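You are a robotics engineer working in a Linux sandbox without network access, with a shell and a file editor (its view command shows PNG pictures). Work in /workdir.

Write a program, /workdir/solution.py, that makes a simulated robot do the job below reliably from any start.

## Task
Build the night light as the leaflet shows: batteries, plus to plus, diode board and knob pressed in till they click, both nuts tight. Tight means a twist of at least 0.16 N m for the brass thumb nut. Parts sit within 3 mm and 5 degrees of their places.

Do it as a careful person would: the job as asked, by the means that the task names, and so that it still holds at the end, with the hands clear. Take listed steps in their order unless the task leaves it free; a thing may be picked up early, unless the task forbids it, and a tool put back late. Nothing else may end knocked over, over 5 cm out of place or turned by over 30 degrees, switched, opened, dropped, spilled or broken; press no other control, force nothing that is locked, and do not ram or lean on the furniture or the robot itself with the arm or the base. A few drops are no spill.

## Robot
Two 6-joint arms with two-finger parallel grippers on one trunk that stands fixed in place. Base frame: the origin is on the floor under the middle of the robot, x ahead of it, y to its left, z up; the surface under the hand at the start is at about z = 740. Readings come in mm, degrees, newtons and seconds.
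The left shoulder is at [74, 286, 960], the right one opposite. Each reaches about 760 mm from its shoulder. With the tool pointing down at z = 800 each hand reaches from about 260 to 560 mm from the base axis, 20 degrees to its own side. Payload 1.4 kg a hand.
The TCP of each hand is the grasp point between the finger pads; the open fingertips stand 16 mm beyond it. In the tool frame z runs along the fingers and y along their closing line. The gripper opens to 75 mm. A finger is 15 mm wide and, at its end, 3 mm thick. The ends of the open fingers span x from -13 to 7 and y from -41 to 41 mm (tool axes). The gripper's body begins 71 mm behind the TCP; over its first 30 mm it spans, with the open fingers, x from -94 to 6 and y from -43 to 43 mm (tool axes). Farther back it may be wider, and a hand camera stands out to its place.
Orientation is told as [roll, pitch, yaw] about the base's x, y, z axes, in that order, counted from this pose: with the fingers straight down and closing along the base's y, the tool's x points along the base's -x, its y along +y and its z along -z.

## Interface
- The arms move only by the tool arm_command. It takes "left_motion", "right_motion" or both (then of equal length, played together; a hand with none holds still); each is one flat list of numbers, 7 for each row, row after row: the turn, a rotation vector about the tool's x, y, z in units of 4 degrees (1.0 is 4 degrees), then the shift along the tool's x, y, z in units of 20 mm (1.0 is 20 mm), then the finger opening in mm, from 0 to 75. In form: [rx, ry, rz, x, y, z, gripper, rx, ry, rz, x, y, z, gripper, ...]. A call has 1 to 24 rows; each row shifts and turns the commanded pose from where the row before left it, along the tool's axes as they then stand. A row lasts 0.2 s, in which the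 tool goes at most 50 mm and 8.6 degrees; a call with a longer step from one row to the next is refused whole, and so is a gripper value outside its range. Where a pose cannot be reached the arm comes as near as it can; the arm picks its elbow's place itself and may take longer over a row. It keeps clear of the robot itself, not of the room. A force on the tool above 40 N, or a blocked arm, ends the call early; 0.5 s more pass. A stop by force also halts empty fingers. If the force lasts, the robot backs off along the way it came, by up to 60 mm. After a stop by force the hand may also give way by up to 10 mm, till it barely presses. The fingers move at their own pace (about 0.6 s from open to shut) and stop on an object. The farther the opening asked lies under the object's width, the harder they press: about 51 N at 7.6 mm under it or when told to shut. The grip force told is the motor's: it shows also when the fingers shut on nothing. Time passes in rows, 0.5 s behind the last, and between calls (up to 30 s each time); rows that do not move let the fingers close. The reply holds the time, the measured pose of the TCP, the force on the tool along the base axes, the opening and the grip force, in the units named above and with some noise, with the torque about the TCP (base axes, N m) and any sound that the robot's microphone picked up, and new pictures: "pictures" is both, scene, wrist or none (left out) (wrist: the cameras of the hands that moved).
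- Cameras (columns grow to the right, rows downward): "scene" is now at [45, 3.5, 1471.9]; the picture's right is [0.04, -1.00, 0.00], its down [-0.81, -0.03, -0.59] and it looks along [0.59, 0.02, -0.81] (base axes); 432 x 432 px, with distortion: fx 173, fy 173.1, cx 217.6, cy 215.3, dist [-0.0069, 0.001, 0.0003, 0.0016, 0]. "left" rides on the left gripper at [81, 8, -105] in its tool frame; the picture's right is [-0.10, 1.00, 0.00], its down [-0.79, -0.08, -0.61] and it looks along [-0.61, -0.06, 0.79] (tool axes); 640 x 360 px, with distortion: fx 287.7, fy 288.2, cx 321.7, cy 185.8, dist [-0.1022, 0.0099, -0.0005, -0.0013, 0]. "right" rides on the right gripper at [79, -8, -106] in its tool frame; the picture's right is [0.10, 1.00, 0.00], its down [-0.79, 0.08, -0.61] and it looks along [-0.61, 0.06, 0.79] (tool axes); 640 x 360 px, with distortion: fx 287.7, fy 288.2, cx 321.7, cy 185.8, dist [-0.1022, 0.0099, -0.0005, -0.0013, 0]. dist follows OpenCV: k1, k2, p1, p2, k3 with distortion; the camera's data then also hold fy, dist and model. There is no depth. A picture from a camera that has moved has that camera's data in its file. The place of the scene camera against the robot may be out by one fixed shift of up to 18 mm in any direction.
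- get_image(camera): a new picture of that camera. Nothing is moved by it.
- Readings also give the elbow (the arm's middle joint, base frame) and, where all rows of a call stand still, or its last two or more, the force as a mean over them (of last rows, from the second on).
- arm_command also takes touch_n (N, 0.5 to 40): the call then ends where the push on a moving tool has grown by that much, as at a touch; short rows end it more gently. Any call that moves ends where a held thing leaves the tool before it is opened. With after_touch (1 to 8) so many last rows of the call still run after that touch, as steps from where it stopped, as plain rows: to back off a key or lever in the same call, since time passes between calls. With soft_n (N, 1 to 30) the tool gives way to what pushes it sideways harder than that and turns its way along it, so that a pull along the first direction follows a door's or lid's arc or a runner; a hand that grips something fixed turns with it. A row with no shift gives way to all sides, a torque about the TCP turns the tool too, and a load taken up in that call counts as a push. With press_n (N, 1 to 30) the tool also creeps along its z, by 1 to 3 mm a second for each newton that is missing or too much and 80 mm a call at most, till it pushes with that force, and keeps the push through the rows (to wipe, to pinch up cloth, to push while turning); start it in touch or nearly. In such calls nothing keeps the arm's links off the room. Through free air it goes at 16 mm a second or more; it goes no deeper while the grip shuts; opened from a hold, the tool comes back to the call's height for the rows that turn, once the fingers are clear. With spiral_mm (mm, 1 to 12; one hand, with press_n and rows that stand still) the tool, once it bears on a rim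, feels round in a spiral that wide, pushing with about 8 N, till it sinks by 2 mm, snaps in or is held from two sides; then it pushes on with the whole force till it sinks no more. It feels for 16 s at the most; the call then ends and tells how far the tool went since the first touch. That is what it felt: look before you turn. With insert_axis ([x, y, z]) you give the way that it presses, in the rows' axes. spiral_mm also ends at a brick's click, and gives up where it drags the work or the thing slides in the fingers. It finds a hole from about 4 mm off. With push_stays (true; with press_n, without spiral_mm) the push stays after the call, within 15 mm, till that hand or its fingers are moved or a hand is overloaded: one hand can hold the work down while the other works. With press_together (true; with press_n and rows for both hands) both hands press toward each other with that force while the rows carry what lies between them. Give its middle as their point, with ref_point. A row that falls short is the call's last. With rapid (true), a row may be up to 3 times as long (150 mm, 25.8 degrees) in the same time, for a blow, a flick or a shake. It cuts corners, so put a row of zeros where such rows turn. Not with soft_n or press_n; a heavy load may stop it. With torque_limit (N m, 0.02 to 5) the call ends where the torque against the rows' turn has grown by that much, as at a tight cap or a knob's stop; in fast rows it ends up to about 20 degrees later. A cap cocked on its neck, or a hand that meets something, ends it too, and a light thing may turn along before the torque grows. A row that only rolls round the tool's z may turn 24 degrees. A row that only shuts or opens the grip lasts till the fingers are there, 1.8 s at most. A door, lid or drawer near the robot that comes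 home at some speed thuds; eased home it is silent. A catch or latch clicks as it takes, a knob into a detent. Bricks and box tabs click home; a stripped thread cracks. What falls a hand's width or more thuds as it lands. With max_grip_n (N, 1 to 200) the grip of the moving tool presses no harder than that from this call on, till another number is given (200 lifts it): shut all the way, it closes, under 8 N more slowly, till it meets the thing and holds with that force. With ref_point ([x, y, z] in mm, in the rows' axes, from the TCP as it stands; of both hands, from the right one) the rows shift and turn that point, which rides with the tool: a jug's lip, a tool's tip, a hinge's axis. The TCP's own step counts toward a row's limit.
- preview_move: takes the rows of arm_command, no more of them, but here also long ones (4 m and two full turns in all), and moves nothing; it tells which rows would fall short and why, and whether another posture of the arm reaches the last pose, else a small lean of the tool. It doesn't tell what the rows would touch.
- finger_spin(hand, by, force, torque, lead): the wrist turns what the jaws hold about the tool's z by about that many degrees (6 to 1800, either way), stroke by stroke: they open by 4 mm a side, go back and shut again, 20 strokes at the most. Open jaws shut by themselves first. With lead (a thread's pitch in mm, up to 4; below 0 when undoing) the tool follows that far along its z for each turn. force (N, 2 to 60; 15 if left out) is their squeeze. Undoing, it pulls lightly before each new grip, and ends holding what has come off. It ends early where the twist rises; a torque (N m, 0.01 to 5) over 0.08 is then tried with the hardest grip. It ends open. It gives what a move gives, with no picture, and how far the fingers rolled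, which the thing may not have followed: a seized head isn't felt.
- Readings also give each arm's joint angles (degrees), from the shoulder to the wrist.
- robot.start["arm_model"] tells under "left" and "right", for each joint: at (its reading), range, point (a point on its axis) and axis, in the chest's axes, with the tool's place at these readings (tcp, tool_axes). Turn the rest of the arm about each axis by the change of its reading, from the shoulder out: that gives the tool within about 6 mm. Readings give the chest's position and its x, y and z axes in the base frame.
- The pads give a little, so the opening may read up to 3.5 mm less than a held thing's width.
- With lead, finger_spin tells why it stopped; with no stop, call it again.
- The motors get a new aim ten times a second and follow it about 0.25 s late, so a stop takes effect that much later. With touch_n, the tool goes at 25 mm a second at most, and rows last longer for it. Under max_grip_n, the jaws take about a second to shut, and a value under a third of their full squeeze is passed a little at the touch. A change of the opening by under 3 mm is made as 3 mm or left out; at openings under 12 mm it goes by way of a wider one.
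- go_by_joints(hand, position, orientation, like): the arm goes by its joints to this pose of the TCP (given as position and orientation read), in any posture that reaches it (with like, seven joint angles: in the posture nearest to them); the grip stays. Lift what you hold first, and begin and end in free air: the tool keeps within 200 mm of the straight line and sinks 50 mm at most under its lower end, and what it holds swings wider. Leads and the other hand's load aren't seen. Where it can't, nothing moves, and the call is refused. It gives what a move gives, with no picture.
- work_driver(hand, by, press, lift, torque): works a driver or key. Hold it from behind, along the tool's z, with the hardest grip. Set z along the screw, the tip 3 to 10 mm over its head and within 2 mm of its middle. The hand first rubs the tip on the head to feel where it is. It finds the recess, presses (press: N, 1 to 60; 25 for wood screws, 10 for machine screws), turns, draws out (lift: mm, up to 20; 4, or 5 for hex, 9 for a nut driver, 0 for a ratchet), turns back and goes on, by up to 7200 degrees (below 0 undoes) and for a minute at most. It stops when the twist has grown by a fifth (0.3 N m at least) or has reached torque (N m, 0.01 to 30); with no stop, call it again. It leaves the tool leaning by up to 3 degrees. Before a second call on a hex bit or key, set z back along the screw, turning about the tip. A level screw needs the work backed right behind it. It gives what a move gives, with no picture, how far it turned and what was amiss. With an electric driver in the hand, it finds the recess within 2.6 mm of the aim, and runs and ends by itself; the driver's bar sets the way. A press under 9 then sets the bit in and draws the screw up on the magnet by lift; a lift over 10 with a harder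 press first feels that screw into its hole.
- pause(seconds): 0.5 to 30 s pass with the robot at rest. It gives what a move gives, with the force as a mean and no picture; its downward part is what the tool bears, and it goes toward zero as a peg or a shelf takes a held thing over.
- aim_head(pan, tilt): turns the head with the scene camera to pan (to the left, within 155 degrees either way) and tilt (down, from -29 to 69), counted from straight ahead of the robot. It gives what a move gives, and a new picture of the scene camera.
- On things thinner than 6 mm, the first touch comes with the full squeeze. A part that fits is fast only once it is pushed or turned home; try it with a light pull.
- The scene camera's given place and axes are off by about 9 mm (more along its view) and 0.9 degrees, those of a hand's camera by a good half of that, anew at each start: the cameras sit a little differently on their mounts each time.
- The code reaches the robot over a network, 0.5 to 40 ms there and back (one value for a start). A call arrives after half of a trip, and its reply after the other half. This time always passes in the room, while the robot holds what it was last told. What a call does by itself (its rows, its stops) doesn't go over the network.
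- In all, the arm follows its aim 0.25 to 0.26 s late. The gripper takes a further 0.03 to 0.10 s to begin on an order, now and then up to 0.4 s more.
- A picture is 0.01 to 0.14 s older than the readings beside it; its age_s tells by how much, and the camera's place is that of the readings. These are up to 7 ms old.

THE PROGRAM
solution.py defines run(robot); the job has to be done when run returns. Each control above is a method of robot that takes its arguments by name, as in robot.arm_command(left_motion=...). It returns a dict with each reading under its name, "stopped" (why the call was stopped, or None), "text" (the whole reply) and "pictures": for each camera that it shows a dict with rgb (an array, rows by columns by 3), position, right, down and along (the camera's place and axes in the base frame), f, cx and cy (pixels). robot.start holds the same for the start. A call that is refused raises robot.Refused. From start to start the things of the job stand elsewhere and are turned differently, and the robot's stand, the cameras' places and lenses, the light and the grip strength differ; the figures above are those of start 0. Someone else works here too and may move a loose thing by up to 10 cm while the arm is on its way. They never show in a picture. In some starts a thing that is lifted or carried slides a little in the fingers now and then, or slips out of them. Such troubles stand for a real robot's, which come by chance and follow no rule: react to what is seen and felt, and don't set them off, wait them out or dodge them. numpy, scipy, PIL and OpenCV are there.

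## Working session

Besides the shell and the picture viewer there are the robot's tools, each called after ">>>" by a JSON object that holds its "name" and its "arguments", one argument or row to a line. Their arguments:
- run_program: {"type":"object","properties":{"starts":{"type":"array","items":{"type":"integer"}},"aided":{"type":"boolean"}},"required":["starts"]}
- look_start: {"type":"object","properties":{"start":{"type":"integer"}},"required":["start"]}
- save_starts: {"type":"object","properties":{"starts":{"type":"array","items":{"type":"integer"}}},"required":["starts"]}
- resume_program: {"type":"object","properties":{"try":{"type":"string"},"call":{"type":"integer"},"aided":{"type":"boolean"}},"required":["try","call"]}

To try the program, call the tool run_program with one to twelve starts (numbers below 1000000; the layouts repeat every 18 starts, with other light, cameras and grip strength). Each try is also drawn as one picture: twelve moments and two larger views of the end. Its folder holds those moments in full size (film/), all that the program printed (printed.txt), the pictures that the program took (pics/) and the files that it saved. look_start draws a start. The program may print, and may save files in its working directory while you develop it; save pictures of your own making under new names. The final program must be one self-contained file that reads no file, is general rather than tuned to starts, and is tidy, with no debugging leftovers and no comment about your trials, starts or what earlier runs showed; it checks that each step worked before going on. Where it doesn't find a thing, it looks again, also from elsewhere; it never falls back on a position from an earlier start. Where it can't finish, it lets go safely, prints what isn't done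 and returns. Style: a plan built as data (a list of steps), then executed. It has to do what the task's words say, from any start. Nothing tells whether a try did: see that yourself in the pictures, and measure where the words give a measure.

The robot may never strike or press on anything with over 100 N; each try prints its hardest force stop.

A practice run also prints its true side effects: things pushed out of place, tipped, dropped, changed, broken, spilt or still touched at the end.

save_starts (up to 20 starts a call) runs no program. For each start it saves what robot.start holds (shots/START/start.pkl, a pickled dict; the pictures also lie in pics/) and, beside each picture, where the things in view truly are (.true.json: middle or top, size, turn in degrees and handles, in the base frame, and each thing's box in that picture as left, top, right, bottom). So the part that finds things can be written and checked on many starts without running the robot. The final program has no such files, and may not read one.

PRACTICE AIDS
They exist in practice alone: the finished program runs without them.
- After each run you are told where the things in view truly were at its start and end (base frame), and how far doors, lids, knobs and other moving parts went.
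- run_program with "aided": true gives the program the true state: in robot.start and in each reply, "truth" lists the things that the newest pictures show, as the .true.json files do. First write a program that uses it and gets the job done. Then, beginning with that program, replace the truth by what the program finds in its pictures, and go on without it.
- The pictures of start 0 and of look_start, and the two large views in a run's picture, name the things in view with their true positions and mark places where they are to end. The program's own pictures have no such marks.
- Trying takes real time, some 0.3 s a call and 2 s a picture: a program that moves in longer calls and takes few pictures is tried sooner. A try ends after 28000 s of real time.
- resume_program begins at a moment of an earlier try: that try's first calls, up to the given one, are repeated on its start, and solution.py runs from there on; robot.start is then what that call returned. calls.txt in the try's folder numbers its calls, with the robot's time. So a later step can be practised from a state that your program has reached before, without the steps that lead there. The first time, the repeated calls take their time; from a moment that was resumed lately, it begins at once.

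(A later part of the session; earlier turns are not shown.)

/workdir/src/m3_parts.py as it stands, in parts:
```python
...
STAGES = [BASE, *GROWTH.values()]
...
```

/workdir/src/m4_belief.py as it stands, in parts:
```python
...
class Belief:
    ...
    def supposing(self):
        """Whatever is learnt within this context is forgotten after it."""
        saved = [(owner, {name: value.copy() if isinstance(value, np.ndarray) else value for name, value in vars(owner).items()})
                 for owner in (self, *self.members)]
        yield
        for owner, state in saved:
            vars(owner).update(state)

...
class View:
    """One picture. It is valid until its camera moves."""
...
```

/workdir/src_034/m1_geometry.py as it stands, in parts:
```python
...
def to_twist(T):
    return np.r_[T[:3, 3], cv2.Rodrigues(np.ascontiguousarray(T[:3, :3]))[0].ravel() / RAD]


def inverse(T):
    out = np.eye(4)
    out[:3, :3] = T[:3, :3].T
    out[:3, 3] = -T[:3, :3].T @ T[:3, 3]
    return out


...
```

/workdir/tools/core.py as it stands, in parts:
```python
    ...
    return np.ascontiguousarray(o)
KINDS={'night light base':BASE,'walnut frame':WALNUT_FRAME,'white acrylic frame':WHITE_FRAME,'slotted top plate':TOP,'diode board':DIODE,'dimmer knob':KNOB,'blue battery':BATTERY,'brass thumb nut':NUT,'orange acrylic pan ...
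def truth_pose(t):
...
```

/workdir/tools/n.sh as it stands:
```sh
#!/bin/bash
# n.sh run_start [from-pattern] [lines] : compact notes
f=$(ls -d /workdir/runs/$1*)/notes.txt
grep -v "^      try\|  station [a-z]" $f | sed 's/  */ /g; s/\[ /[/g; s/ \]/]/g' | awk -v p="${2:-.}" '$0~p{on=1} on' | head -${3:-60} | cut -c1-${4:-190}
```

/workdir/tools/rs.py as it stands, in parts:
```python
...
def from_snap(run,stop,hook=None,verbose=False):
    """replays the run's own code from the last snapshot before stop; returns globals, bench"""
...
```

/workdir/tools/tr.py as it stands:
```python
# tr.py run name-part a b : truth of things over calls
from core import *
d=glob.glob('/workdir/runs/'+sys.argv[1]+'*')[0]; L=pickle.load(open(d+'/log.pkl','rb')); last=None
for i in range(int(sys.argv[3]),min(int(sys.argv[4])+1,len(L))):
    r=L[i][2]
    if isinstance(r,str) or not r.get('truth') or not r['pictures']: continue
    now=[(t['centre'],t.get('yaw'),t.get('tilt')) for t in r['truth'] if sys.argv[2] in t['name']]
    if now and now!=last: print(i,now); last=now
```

```bash
cd /workdir && cat > tools/v2.py <<'E'
# shadow test of the current View.track on a logged run
from rs import *
import core
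run,stop,lo=sys.argv[1],int(sys.argv[2]),int(sys.argv[3])
def hook(G):
    old=G['View'].track
    def track(v,thing,*a,**k):
        n=v.source.robot.n
        if thing.name=='base' and n>=lo:
            out=[]; core.note=lambda *x:out.append(x); before=thing.pose; kind=thing.kind; d=[t for t in v.things if t.name=='diode board'][0]
            with v.source.belief.supposing():
                i=G['STAGES'].index(kind)
                if d.holder is thing: thing.kind=core.STAGES[i+1]; d.known=False
                core.View.track(v,thing,*a,**k); new=to_twist(inverse(v.source.pose)@thing.pose)
            G['note']=lambda *x:out.append(x); r=old(v,thing,*a,**k); G['note']=lambda *x:None
            print(n,'new',*out[0][1:],'| old',*out[1][1:],(new-to_twist(inverse(v.source.pose)@thing.pose)).round(1),file=sys.stderr)
            return r
        return old(v,thing,*a,**k)
    G['View'].track=track
from_snap(run,stop,hook)
E
cat tools/core.py | head -30; python3 tools/v2.py 034_start26 443 425; python3 tools/v2.py 034_start40 473 460;  python3 tools/v2.py 034_start23 325 285; python3 tools/v2.py 034_start38 380 321
```

```text
import glob,pickle,sys,time,json
sys.path.insert(0,'/workdir/tools')
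for _f in sorted(glob.glob('/workdir/src/m[0-9]*.py')): exec(compile(open(_f).read(),_f,'exec'))
CALLS=[0]
def note(*a): pass
np.set_printoptions(precision=2,suppress=True,linewidth=200)
def save(fn,rgb): cv2.imwrite(fn,np.ascontiguousarray(rgb[...,::-1]))
def grid(ims,cols):
    h=max(i.shape[0] for i in ims); w=max(i.shape[1] for i in ims); M=np.zeros(((len(ims)+cols-1)//cols*h,cols*w,3),np.uint8)
    for k,i in enumerate(ims): M[(k//cols)*h:(k//cols)*h+i.shape[0],(k%cols)*w:(k%cols)*w+i.shape[1]]=i
    return M
def overlay(v,things,s=2,crop=None,size=None):
    o=cv2.resize(v.rgb,None,fx=s,fy=s,interpolation=cv2.INTER_CUBIC); U=[]
    for t in things:
        rel=inverse(v.source.camera)@t.pose; e=v.visible_edges(t,rel)
        if len(e)==0: continue
        px,n=v.outline(e,rel,0); tg,st=v.snap(px,n,e[:,9:],2); ok=(st>1.5)&(abs(((tg-px)*n).sum(1))<.8); U.append(px)
        for u,k in zip(px,ok): cv2.circle(o,(int((u[0]+.5)*s),int((u[1]+.5)*s)),1 if s>1.6 else 0,(0,255,0) if k else (255,0,0),-1)
    if size and U:
        c=(np.concatenate(U).min(0)+np.concatenate(U).max(0))/2*s; x0=int(np.clip(c[0]-size[0]/2,0,o.shape[1]-size[0])); y0=int(np.clip(c[1]-size[1]/2,0,o.shape[0]-size[1])); o=o[y0:y0+size[1],x0:x0+size[0]]
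    if crop: o=o[int(crop[1]*s):int(crop[3]*s),int(crop[0]*s):int(crop[2]*s)]
    return np.ascontiguousarray(o)
KINDS={'night light base':BASE,'walnut frame':WALNUT_FRAME,'white acrylic frame':WHITE_FRAME,'slotted top plate':TOP,'diode board':DIODE,'dimmer knob':KNOB,'blue battery':BATTERY,'brass thumb nut':NUT,'orange acrylic pane':ORANGE_PANE,'green acrylic pane':GREEN_PANE,'blue acrylic pane':BLUE_PANE}
def truth_pose(t):
    c=t['centre']; n=t['name']
    if n=='night light base': return at(c[0],c[1],743,t['yaw'])
    return at(c[0],c[1],c[2]-(0 if n=='blue battery' else t['size'][2]/2),t['yaw'])
class EndOfLog(BaseException): pass
class Replay:
    class Refused(Exception): pass426 new 0.55/63/0.7 slip 0  | old 0.55/63/0.7 slip 0  [0. 0. 0. 0. 0. 0.]
427 new 0.87/139/2.3 slip 0  | old 0.87/139/2.3 slip 0  [0. 0. 0. 0. 0. 0.]
431 new 0.88/94/4.9 slip 0  | old 0.88/94/4.9 slip 0  [0. 0. 0. 0. 0. 0.]
437 new 0.68/75/2.4 slip 1  | old 0.56/62/2.1 slip 0  [-1.4  0.7  1.7 -1.4 -0.4  0.1]
443 new 0.55/61/1.8 slip 0  | old 0.55/61/1.8 slip 0  [0. 0. 0. 0. 0. 0.]
461 new 0.86/422/4.8 slip 1  | old 0.80/386/1.9 slip 0  [ 5.   2.7 -3.9 -1.8  1.5 -2.4]
466 new 0.86/423/4.2 slip 1  | old 0.77/375/1.4 slip 0.25  [ 4.5  2.3 -3.7 -1.5  1.3 -2.1]
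470 new 0.87/423/4.7 slip 1  | old 0.79/378/2.0 slip 0  [ 4.6  2.4 -3.4 -1.8  1.4 -2.3]
473 new 0.85/407/4.0 slip 1  | old None 0.78/370/6.3 [ 4.8  3.7 -2.8 -1.7  1.3 -2.2]
289 new 0.91/319/1.0 slip 0  | old 0.89/179/1.1 slip 0  [ 0.4  0.2 -0.2 -0.4 -0.  -0. ]
292 new 0.88/284/1.2 slip 0  | old 0.79/141/0.7 slip 0  [ 0.6  0.  -0.  -0.2 -0.  -0. ]
297 new 0.88/285/1.9 slip 0  | old 0.81/144/1.3 slip 0  [ 0.7  0.  -0.1 -0.2 -0.  -0.1]
301 new 0.88/286/1.3 slip 0  | old 0.81/145/1.8 slip 0  [ 0.4  0.  -0.1 -0.2  0.  -0. ]
304 new 0.89/288/2.5 slip 0  | old 0.79/140/1.7 slip 0  [ 0.7  0.1 -0.  -0.2  0.  -0. ]
309 new 0.90/278/1.7 slip 0  | old 0.85/133/2.0 slip 1  [22.7 -0.  -3.6 -0.3  0.1 -0.2]
313 new 0.68/218/1.9 slip 0.25  | old 0.65/117/0.7 slip 0  [ 6.2 -0.  -1.  -0.2  0.2 -0.2]
318 new 0.63/165/2.4 slip 0.25  | old 0.60/73/1.6 slip 0  [ 6.8  0.1 -1.5 -0.4  0.1 -0.1]
321 new 0.65/208/1.8 slip 0.25  | old 0.64/114/1.4 slip 0  [ 6.2 -0.1 -0.9 -0.1  0.2 -0.2]
323 new 0.64/205/1.9 slip 0.25  | old 0.64/115/0.3 slip 0  [ 5.7 -0.  -0.8 -0.2  0.1 -0.2]
325 new 0.64/213/3.5 slip 0  | old 0.70/134/1.6 slip 0  [ 7.1 -0.1  0.6 -0.2  0.7 -0.2]
331 new 1.00/81/3.8 slip 0.25  | old 0.94/76/3.5 slip 1  [ 0.   0.  -0.8 -0.  -0.   0.5]
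333 new 0.96/79/3.1 slip 0  | old 0.96/79/3.1 slip 0  [0. 0. 0. 0. 0. 0.]
339 new 1.00/81/2.8 slip 0.25  | old 0.95/79/2.7 slip 0.25  [-0.  -0.1 -1.1  0.   0.1  0.8]
342 new 0.98/81/2.3 slip 0  | old 0.98/81/2.3 slip 0  [0. 0. 0. 0. 0. 0.]
347 new 1.00/74/1.9 slip 0  | old 1.00/74/1.9 slip 0  [0. 0. 0. 0. 0. 0.]
351 new 1.00/77/2.7 slip 0  | old 1.00/77/2.7 slip 0  [0. 0. 0. 0. 0. 0.]
357 new 1.00/81/2.2 slip 0.25  | old 1.00/83/2.4 slip 0.25  [-0.1 -0.1 -0.7  0.1 -0.1 -0.6]
360 new 0.99/83/2.3 slip 0  | old 0.99/83/2.3 slip 0  [0. 0. 0. 0. 0. 0.]
362 new 1.00/79/2.3 slip 0  | old 1.00/79/2.3 slip 0  [0. 0. 0. 0. 0. 0.]
367 new 1.00/75/1.3 slip 0  | old 1.00/75/1.3 slip 0  [0. 0. 0. 0. 0. 0.]
371 new 0.99/81/1.9 slip 0  | old 0.99/81/1.9 slip 0  [0. 0. 0. 0. 0. 0.]
377 new 0.99/70/2.8 slip 0.25  | old 0.98/65/2.6 slip 0.25  [-0.2  0.5 -1.1 -0.3  0.4 -0.9]
```

```bash
cd /workdir && python3 tools/tr.py 034_start40 "light base" 300 700 | cut -c1-120; tools/n.sh 034_start40 "== second nut.* try 0" 50 170 | grep -v "diode\|steer" | head -32;  python3 tools/v2.py 034_start40 461 440
```

```text
301 [([326.0, 73.0, 769.0], 90.0, 0)]
372 [([326.0, 73.0, 770.0], 90.0, 1)]
373 [([326.0, 73.0, 769.0], 90.0, 0)]
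389 [([327.0, 73.0, 769.0], 89.0, 0)]
401 [([327.0, 74.0, 769.0], 89.0, 0)]
407 [([328.0, 74.0, 769.0], 89.0, 0)]
431 [([329.0, 74.0, 769.0], 89.0, 0)]
437 [([329.0, 74.0, 769.0], 88.0, 0)]
473 [([330.0, 74.0, 769.0], 88.0, 0)]
479 [([329.0, 74.0, 769.0], 88.0, 0)]
567 [([328.0, 74.0, 769.0], 88.0, 0)]
653 [([328.0, 74.0, 770.0], 88.0, 0)]
654 [([328.0, 74.0, 769.0], 88.0, 0)]
670 [([329.0, 73.0, 769.0], 88.0, 0)]
700 [([329.0, 72.0, 769.0], 88.0, 0)]
== second nut try 0 call 442 t 815
 station 237 [330.49 73.22 743.22 0.03 0. 88.32] 11.0 20.0
 nut: right cost 0.5 final True gap 8.0 tool [1.5 0. 20.3 0. 0. 0.] goal [327.46 -30.75 787.73 0.03 0. 88.32]
 [446r] nut True 0.99/74/1.6 slip 0 
 [447r] nut True 0.99/74/0.6 slip 0 
 grasp err [0.12 -0.15 0.4 -0.1 -0.22 -0.02]
 [451r] nut True 1.00/41/0.6 slip 0 
 in hand [-0.69 -0.07 -0.08 0.11 0.28 -0.] 22.5 [0.0, -0.2, -2.1]
 [453r] base True 0.77/370/1.7 slip 0 
 [453r] nut True 0.95/39/0.3 slip 0 
 [455r] base True 0.81/389/1.2 slip 0 
 [455r] nut True 1.00/41/0.5 slip 0 
 [461r] base True 0.80/386/1.9 slip 0 
 [461r] nut True 0.93/38/0.5 slip 0 
 [466r] base True 0.77/375/1.4 slip 0.25 
 [466r] nut True 1.00/41/0.7 slip 0 
 [470r] base True 0.79/378/2.0 slip 0 
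 [470r] nut True 1.00/41/0.6 slip 0 
 hover [2.67 -1.55 14.23] 6.784443588601903 [53. 26. 109. 39. 87. -103.] [0.03 -0.35 -0.28 -0.03 0.11 0.06]
 sunk [-0.61 0.81 5.24] -2.2057696063203593 [-0.6, -1.8, 0.4]
 [473r] base False None 0.78/370/6.3
TROUBLE call 473: the base is not where it was
== second nut try 1 call 473 t 857
 found base True [329.71 74.55 743.03 0.01 0.01 88.25] [1672. 90.]
 [490r] base True 0.81/424/0.7 slip 0 
 [490r] nut True 0.98/40/0.5 slip 0 
 [492r] base True 0.80/377/0.9 slip 0 
 [492r] nut True 0.93/38/0.8 slip 0 
 [495r] base True 0.73/366/2.3 slip 0 
 [495r] nut True 1.00/41/1.1 slip 0 
 [497r] base True 0.80/378/2.5 slip 0 
 [497r] nut True 1.00/41/0.8 slip 0 453 new 0.88/426/4.4 slip 1  | old 0.77/370/1.7 slip 0  [ 4.2  2.2 -3.3 -1.5  1.5 -2.3]
455 new 0.86/419/4.4 slip 1  | old 0.81/389/1.2 slip 0  [ 4.5  2.4 -3.4 -1.6  1.4 -2.2]
461 new 0.86/422/4.8 slip 1  | old 0.80/386/1.9 slip 0  [ 5.   2.7 -3.9 -1.8  1.5 -2.4]
```

```bash
cd /workdir; ls; wc -l src/*
```

```text
__pycache__
fits
pics
runs
shots
solution.py
src
src_032
src_034
start0
tools
view
   206 src/m1_geometry.py
   153 src/m2_shapes.py
   150 src/m3_parts.py
   446 src/m4_belief.py
   149 src/m5_arm.py
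   318 src/m6_planner.py
   231 src/m7_search.py
   390 src/m8_job.py
   465 src/m9_plan.py
    70 src/z_debug.py
  2578 total
```

```bash
cd /workdir; cat src/m4_belief.py
```

```text
# ------------------------------------------------------------------ belief

class Belief:
    """Error-state Kalman filter. Its members own a slice of the state each."""

    SIZE = 200

    def __init__(self):
        self.P = np.zeros((self.SIZE, self.SIZE))
        self.members, self.used = [], 0

    def enrol(self, member, count):
        self.members.append(member)
        self.used += count
        return slice(self.used - count, self.used)

    def reset(self, slot, covariance):
        self.P[slot, :] = self.P[:, slot] = 0
        self.P[slot, slot] = covariance

    @contextlib.contextmanager
    def supposing(self):
        """Whatever is learnt within this context is forgotten after it."""
        saved = [(owner, {name: value.copy() if isinstance(value, np.ndarray) else value for name, value in vars(owner).items()})
                 for owner in (self, *self.members)]
        yield
        for owner, state in saved:
            vars(owner).update(state)

    def absorb(self, linearise, information, gradient):
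        """Takes in a quadratic cost on a deviation; linearise() gives the deviation and its Jacobian."""
        total = np.zeros(self.SIZE)
        for _ in range(3):
            deviation, A = linearise()
            gain = self.P @ A.T @ np.linalg.inv(np.eye(len(A)) + information @ A @ self.P @ A.T)
            step = -gain @ (gradient + information @ (deviation - A @ total)) - total
            total += step
            for member in self.members:
                member.correct(step[member.slot])
        self.P -= gain @ information @ A @ self.P
        self.P = (self.P + self.P.T) / 2


class Thing:
    """A thing whose pose is known relative to its holder: an arm, another thing or the room."""

    def __init__(self, belief, kind):
        self.belief, self.kind, self.name = belief, kind, kind.name
        self.holder, self.local, self.known = None, np.eye(4), False
        self.slot = belief.enrol(self, 6)

    @property
    def pose(self):
        return self.local if self.holder is None else self.holder.pose @ self.local

    @property
    def position(self):
        return self.pose[:3, 3]

    def correct(self, step):
        self.local = self.local @ from_twist(step)

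    def twists(self):
        """How the state's errors move the thing in the room."""
        out = np.zeros((6, Belief.SIZE)) if self.holder is None else self.holder.twists()
        out[:, self.slot] += adjoint(self.pose)
        return out

    def noise(self, sigma, frame):
        A = adjoint(inverse(self.pose) @ (pose(self.position) if frame is None else frame)) * sigma
        if self.kind.spins is not None:
            A[3 + self.kind.spins] = 0
        return A @ A.T

    def put(self, T, sigma, holder=None, frame=None):
        """Sets the pose, with errors sigma in the given frame (the room's axes by default)."""
        self.holder, self.known = holder, True
        self.local = T if holder is None else inverse(holder.pose) @ T
        self.belief.reset(self.slot, self.noise(sigma, frame))

    def forget(self):
        """Leaves the pose as a mere hint of where to look."""
        self.local, self.holder, self.known = self.pose, None, False

    def loosen(self, sigma, frame=None):
        self.belief.P[self.slot, self.slot] += self.noise(sigma, frame)


def camera_pose(picture):
    left, _, right = np.linalg.svd(np.array([picture[k] for k in ("right", "down", "along")]).T)
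    T = pose(picture["position"])
    T[:3, :3] = left @ right
    return T


class ArmModel:
    """Where an arm's tool and camera truly are, given the motors' readings."""

    OFFSET, SAG, MOUNT, LENS, SLACK, STANCE = (slice(a, b) for a, b in itertools.pairwise((0, 6, 10, 16, 19, 25, 31)))
    SIGMA = np.array([0.5, 0.25, 0.2, 2.7, 1.8, 2.7, 0.03, 0.06, 0.25, 0.3, 3, 3, 6, 0.5, 0.4, 0.4, 0.4, 1.5, 1.5])
    SLACK_SIGMA = np.array([0.13, 0.08, 0.1, 0.13, 0.13, 0.13])
    BACKLASH = np.array([0.17, 0.07, 0.05, 0.11, 0.12, 0.11])

    def __init__(self, belief, side, reply, picture):
        self.belief, self.side, self.sign = belief, side, 1 if side == "left" else -1
        self.slot, self.errors = belief.enrol(self, 31), np.zeros(31)
        self.errors[self.SAG] = 0.05, 0.1, 0.8, 0.5
        # However far the joints are off, the tool's place reads about right in the middle of the arm's range.
        self.middle = at(400, 300 * self.sign, 850)
        home = joints_for(self.sign, self.middle @ DOWN)
        tool, points, axes = chain(self.sign, home)
        self.errors[self.STANCE] = *(tool - chain(self.sign, home + self.bias(home))[0])[:3, 3], 0, -0.55, 0
        spread = np.eye(31)
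        spread[self.STANCE][:3, self.OFFSET] = -RAD * np.cross(axes, tool[:3, 3] - points).T
        spread *= np.r_[self.SIGMA, self.SLACK_SIGMA, 1.5, 1.5, 1.5, 0.2, 0.3, 0]
        belief.reset(self.slot, spread @ spread.T)
        self.mount = inverse(read_pose(reply, side)) @ camera_pose(picture)
        self.motors = read_motors(reply, side, self.sign)
        self.lag, self.opening = np.zeros(6), reply[side + "_opening"]

    def correct(self, step):
        self.errors += step

    def bias(self, motors):
        """True joint angles less the motors' angles, apart from the backlash."""
        out = self.errors[self.OFFSET] + self.errors[self.SLACK]
        out[1:5] += self.errors[self.SAG] * weight_torques(self.sign, motors)
        return out

    @property
    def stance(self):
        """How the whole arm is displaced."""
        return self.middle @ from_twist(self.errors[self.STANCE]) @ inverse(self.middle)

    def chain(self, joints):
        """The tool's pose and the joints' points and axes, for true joint angles."""
        (tool, points, axes), T = chain(self.sign, joints), self.stance
        return T @ tool, moved(T, points), axes @ T[:3, :3].T

    def joints_for(self, T):
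        """True joint angles for tool poses."""
        return joints_for(self.sign, inverse(self.stance) @ T)

    @property
    def joints(self):
        return self.motors + self.bias(self.motors) - self.BACKLASH * self.lag

    @property
    def pose(self):
        return self.chain(self.joints)[0]

    @property
    def eye(self):
        """The camera's pose in the tool's frame."""
        return self.mount @ from_twist(self.errors[self.MOUNT])

    @property
    def camera(self):
        return self.pose @ self.eye

    @property
    def lens(self):
        return self.errors[self.LENS]

    def twists(self):
        _, points, axes = self.chain(self.joints)
        screws = np.c_[RAD * np.cross(points, axes), axes].T
        out = np.zeros((6, Belief.SIZE))
        own = out[:, self.slot]
        own[:, self.OFFSET] = own[:, self.SLACK] = screws
        own[:, self.SAG] = screws[:, 1:5] * weight_torques(self.sign, self.motors)
        own[:, self.STANCE] = adjoint(self.middle)
        return out

    def camera_twists(self):
        """How the state's errors move the camera and change its lens."""
        out = np.r_[self.twists(), np.zeros((3, Belief.SIZE))]
        own = out[:, self.slot]
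        own[:6, self.MOUNT] = adjoint(self.camera)
        own[6:, self.LENS] = np.eye(3)
        return out

    def strain(self, degrees):
        """Allows for the arm having been bent by a load."""
        index = np.arange(Belief.SIZE)[self.slot][self.SLACK]
        self.belief.P[index, index] += degrees ** 2

    def take_reading(self, reply, command=None):
        """Follows the motors; the play in a joint is partly drawn anew when it moves."""
        motors = read_motors(reply, self.side, self.sign)
        travel = abs(motors - self.motors)
        self.lag = np.clip(self.lag + np.where(travel > 0.08, motors - self.motors, 0) / 0.2, -1, 1)
        if command is not None:
            self.lag = np.where(travel > 1, np.clip((command - motors) * 2, -1, 1), self.lag)
        keep = np.exp(-travel.max() / 25) * np.where(travel > 0.08, 0.9, 0.99)
        index = np.arange(Belief.SIZE)[self.slot][self.SLACK]
        self.errors[self.SLACK] *= keep
        P = self.belief.P
        P[index, :] *= keep[:, None]
        P[:, index] *= keep
        P[index, index] += (1 - keep ** 2) * self.SLACK_SIGMA ** 2
        self.motors, self.opening = motors, reply[self.side + "_opening"]


# ------------------------------------------------------------------ vision

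def sample(image, pixels, how=cv2.INTER_LINEAR):
    pixels = np.asarray(pixels, np.float32)
    flat = pixels.reshape(-1, pixels.shape[-2], 2)
    return cv2.remap(image, flat, None, how).reshape(pixels.shape[:-1] + image.shape[2:])


def hidden(points, eye, T, solids, margin=-0.4):
    """Which points lie behind boxes, given in the frame T, as seen from the eye."""
    back = inverse(T)
    start = moved(back, points)[:, None]
    ray = moved(back, eye) - start
    ray = np.where(abs(ray) < 1e-9, 1e-9, ray)
    a, b = (solids[:, 0] - margin - start) / ray, (solids[:, 1] + margin - start) / ray
    enter, leave = np.minimum(a, b).max(2), np.maximum(a, b).min(2)
    return ((enter < leave) & (leave > 0.02) & (enter < 1)).any(1)


class Hand:
    """An arm's hand, as a thing of exactly known pose."""

    name, known, holder = "hand", True, None

    def __init__(self, arm):
        edges = finger_edges(arm.opening)
        self.kind = Kind(self.name, [lambda eye: edges], hand_solids(arm.opening))
        self.arm, self.twists = arm, arm.twists

    @property
    def pose(self):
        return self.arm.pose


class View:
    """One picture. It is valid until its camera moves."""

    def __init__(self, source, picture, things):
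        self.source, self.picture, self.things = source, picture, things
        self.rgb = picture["rgb"]
        self.smooth = cv2.GaussianBlur(self.rgb.astype(np.float32), (0, 0), 0.8)
        self.slopes = [cv2.Sobel(self.smooth, cv2.CV_32F, dx, 1 - dx, scale=1 / 8) for dx in (1, 0)]
        self.draw_mask()

    def draw_mask(self):
        """Marks the pixels that show the room rather than the gripper."""
        self.free = np.ones(self.rgb.shape[:2], np.uint8)
        if isinstance(self.source, ArmModel):
            body = np.array([(x, y, -56) for x in (-98, 7) for y in (-50, 0, 50)] + [(7, -50, -70), (7, 50, -70)])
            for corners in [body] + [c for way in (1, -1) for c in finger_corners(self.source.opening, way)]:
                pixels = self.project(moved(inverse(self.source.eye), corners))
                cv2.fillConvexPoly(self.free, cv2.convexHull(pixels.round().astype(np.int32)), 0)
            self.free[-60:] = 0
            self.free = cv2.erode(self.free, np.ones((9, 9)))

    def project(self, points, lens_change=0):
        """Pixels of points in the camera's frame."""
        zoom, right, down = self.source.lens + lens_change
        p = self.picture
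        k1, k2, p1, p2, k3 = p["dist"]
        depth = np.maximum(points[..., 2], 0.45 * np.hypot(points[..., 0], points[..., 1]) + 1)
        x, y = points[..., 0] / depth, points[..., 1] / depth
        r = x * x + y * y
        bend = 1 + r * (k1 + r * (k2 + r * k3))
        return np.stack([p["f"] * (1 + zoom / 100) * (x * bend + 2 * p1 * x * y + p2 * (r + 2 * x * x)) + p["cx"] + right,
                         p["fy"] * (1 + zoom / 100) * (y * bend + 2 * p2 * x * y + p1 * (r + 2 * y * y)) + p["cy"] + down], -1)

    def pixels(self, points):
        return self.project(moved(inverse(self.source.camera), points))

    def shows(self, pixels, margin=4):
        return ((pixels > margin) & (pixels < np.array(self.free.shape[::-1]) - 1 - margin)).all(-1)

    def open_to(self, points, but=None):
        """Which points of the room are in plain sight."""
        pixels = self.pixels(points)
        good = self.shows(pixels)
        good[good] = self.free[tuple(pixels[good].round().astype(int).T[::-1])] > 0
        eye = self.source.camera[:3, 3]
        for other in self.things:
            if other.known and other is not but and good.any():
                margin = 1.3 if other.holder is self.source else -0.4
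                good[good] = ~hidden(points[good], eye, other.pose, other.kind.solids, margin)
        return good

    def visible_edges(self, thing, relative):
        eye = inverse(relative)[:3, 3]
        edges = thing.kind.edges(eye)
        if not isinstance(thing, Hand):
            edges = edges[self.open_to(moved(self.source.camera @ relative, edges[:, :3]), but=thing)]
            if thing.kind.boxy:
                edges = edges[~hidden(edges[:, :3], eye, np.eye(4), thing.kind.solids)]
        return edges

    def prominence(self, thing):
        """How much of a thing shows, and from how near."""
        relative = inverse(self.source.camera) @ thing.pose
        return len(self.visible_edges(thing, relative)) / np.linalg.norm(relative[:3, 3])

    def outline(self, edges, relative, lens_change):
        """Pixels of edge samples and their outward normals in the picture."""
        here, ahead, outside = (self.project(moved(relative, edges[:, :3] + 0.05 * step), lens_change)
                                for step in (0, edges[:, 3:6], edges[:, 6:9]))
        normals = unit((ahead - here)[:, ::-1] * (1, -1))
        return here, normals * np.where((normals * (outside - here)).sum(1) < 0, -1, 1)[:, None]

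    def contrast(self, pixels, normals, colours, how=cv2.INTER_LINEAR):
        """How steeply the colours fall off along the normals."""
        return -sum((sample(slope, pixels, how) * colours).sum(-1) * normals[..., k] for k, slope in enumerate(self.slopes))

    def slide(self, pixels, normals, colours, reach, swing):
        """Shifts and turns an outline in the picture to where it meets the most contrast."""
        pick = slice(None, None, 1 + len(pixels) // 120)
        centre = pixels.mean(0)
        radius = np.linalg.norm(pixels - centre, axis=1).max()
        steps = np.arange(-int(reach / 2), int(reach / 2) + 1) * 2.0
        shifts = np.stack(np.meshgrid(steps, steps), -1).reshape(-1, 1, 2)
        best, count = (-np.inf, pixels), min(6, int(swing * RAD * radius / 3))
        for angle in np.arange(-count, count + 1) * swing / max(count, 1):
            placed = (pixels - centre) @ rz(angle)[:2, :2].T + centre
            score = np.clip(self.contrast(placed[pick] + shifts, normals[pick], colours[pick]), -3, 7).mean(1)
            score -= 0.3 * ((shifts ** 2).sum((1, 2)) / reach ** 2 + (angle / swing) ** 2)
            if score.max() > best[0]:
                best = score.max(), placed + shifts[score.argmax()]
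        return best[1]

    def snap(self, pixels, normals, colours, reach):
        """The nearest strong edge along each normal, and its strength."""
        offsets = np.arange(-reach - 0.5, reach + 0.6, 0.5)
        slope = self.contrast(pixels[:, None] + normals[:, None] * offsets[:, None],
                              normals[:, None], colours[:, None], cv2.INTER_CUBIC)
        before, mid, after = slope[:, :-2], slope[:, 1:-1], slope[:, 2:]
        peaks = np.where((mid >= before) & (mid > after), mid, 0) * np.exp(-0.5 * (offsets[1:-1] / reach) ** 2)
        k = np.arange(len(pixels)), peaks.argmax(1)
        offset = offsets[1:-1][k[1]] + 0.25 * (before[k] - after[k]) / np.minimum(before[k] - 2 * mid[k] + after[k], -1e-6)
        return pixels + normals * np.clip(offset, -reach - 1, reach + 1)[:, None], peaks[k]

    def relation(self, thing):
        """The thing's pose in the camera, and how the state's errors change it and the lens."""
        A = self.source.camera_twists()
        A[:6] = adjoint(inverse(thing.pose)) @ (thing.twists() - A[:6])
        return inverse(self.source.camera) @ thing.pose, A

    def fit(self, thing):
        """Fits a thing's edges near where it is believed to be; None if too little of it shows."""
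        start, A = self.relation(thing)
        prior = 2 * A @ self.source.belief.P @ A.T
        edges = self.visible_edges(thing, start)
        if len(edges) < 14:
            return None

        def distances(change, points, targets, normals):
            def across(c):
                return ((self.project(moved(start @ from_twist(c), points), c[6:]) - targets) * normals).sum(1)
            errors = across(change)
            return errors, np.array([(across(change + 1e-3 * e) - errors) / 1e-3 for e in np.eye(9)]).T

        change = np.zeros(9)
        pixels, normals = self.outline(edges, start, 0)
        J = distances(change, edges[:, :3], pixels, normals)[1]
        spread = 2.2 * np.sqrt(((J @ prior) * J).sum(1).max())
        reaches = [r for r in (7, 4.5) if r < spread] + [3, 2]
        if spread > 6:
            reaches.insert(0, None)
        for reach in reaches:
            relative = start @ from_twist(change)
            edges = self.visible_edges(thing, relative)
            if len(edges) < 14:
                return None
            pixels, normals = self.outline(edges, relative, change[6:])
            if reach is None:
                swing = min(12.0, 2 * np.sqrt(np.diag(prior)[3:6].max())) + 0.1
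                targets, trust = self.slide(pixels, normals, edges[:, 9:], min(spread, 50), swing), np.ones(len(edges))
            else:
                targets, strength = self.snap(pixels, normals, edges[:, 9:], reach)
                trust = np.where(strength > 1.5, np.minimum(strength / 6, 1), 0)
            scale, bloat = 0.15 * (reach or 40) + 0.1, 0.0
            for _ in range(3):
                errors, J = distances(change, edges[:, :3], targets, normals)
                weights = trust / (1 + ((errors - bloat) / scale) ** 2) / (0.3 ** 2 * max(1, len(edges) / 40))
                # Blur moves all edges in or out by a common amount, which is left open.
                common = weights / (weights.sum() + 0.35 ** -2)
                weighted = J * weights[:, None] - np.outer(weights, common @ J)
                information, gradient = J.T @ weighted, errors @ weighted
                step = -prior @ np.linalg.solve(np.eye(9) + information @ prior, gradient - information @ change) - change
                change, gradient, errors = change + step, gradient + information @ step, errors + J @ step
                bloat = common @ errors
        matched = (trust > 0) & (abs(errors - bloat) < 0.8)
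        # The model's size and squareness are only so good, which matters for small things.
        blur = 0.4 / np.linalg.norm(edges[:, :3] - edges[:, :3].mean(0), axis=1).max()
        depth = np.r_[inverse(relative)[:3, 3] * blur, np.zeros(6)]
        flaws = np.outer(depth, depth) + np.diag(np.r_[[0.08] * 3, [0.3 * blur / RAD] * 3, 0, 0, 0] ** 2)
        soften = np.linalg.inv(np.eye(9) + information @ flaws)
        return Fit(start @ from_twist(change), self.source.lens + change[6:], soften @ information, soften @ gradient,
                   matched.mean(), matched.sum(), np.sqrt(max(-change @ gradient, 0)))

    def track(self, thing, slip=None, frame=None, least=0.55, only_slips=False):
        """Corrects the belief by this picture. True if the thing is there, False if not, None if out of sight.

        Where that explains the picture better, the thing is taken to have slipped, by about slip in the frame, or the arm to have bent.
        """
        belief, best = self.source.belief, None
        before, seen = belief.P.copy(), None
        for scale in (0,) if slip is None else (0, 0.25, 1):
            if scale:
                thing.loosen(np.multiply(slip, scale), frame)
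                self.source.strain(0.4 * np.sqrt(scale))
            found = self.fit(thing)
            if found:
                seen = False
                if found.surprise < 5 and (not best or found.beats(best[0])):
                    best = found, scale, belief.P.copy()
            belief.P[:] = before
            if best and best[0].share > 0.94:
                break
        note(f"    [{CALLS[0]}{self.source.side[0]}] {thing.name} {bool(best and best[0].share >= least) or seen}", best and f"{best[0].share:.2f}/{best[0].count}/{best[0].surprise:.1f} slip {best[1]}", "" if best or not found else f"{found.share:.2f}/{found.count}/{found.surprise:.1f}")  # dbg
        if not best or best[0].share < least:
            return seen
        if best[1] or not only_slips:
            belief.P[:] = best[2]
            self.accept(thing, best[0])
        return True

    def accept(self, thing, found):
        def linearise():
            relative, A = self.relation(thing)
            return np.r_[to_twist(inverse(found.relative) @ relative), self.source.lens - found.lens], A
        self.source.belief.absorb(linearise, found.information, found.gradient)


class Fit:
    """The outcome of fitting an edge model: the pose in the camera and the cost around it."""

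    def __init__(self, relative, lens, information, gradient, share, count, surprise):
        self.relative, self.lens, self.information, self.gradient = relative, lens, information, gradient
        self.share, self.count, self.surprise = share, count, surprise

    def beats(self, other):
        """Whether it matches clearly more edges than another fit, and leaves clearly fewer unmatched."""
        return self.count > 1.04 * other.count + 3 and 1 - self.share < 0.75 * (1 - other.share)
```

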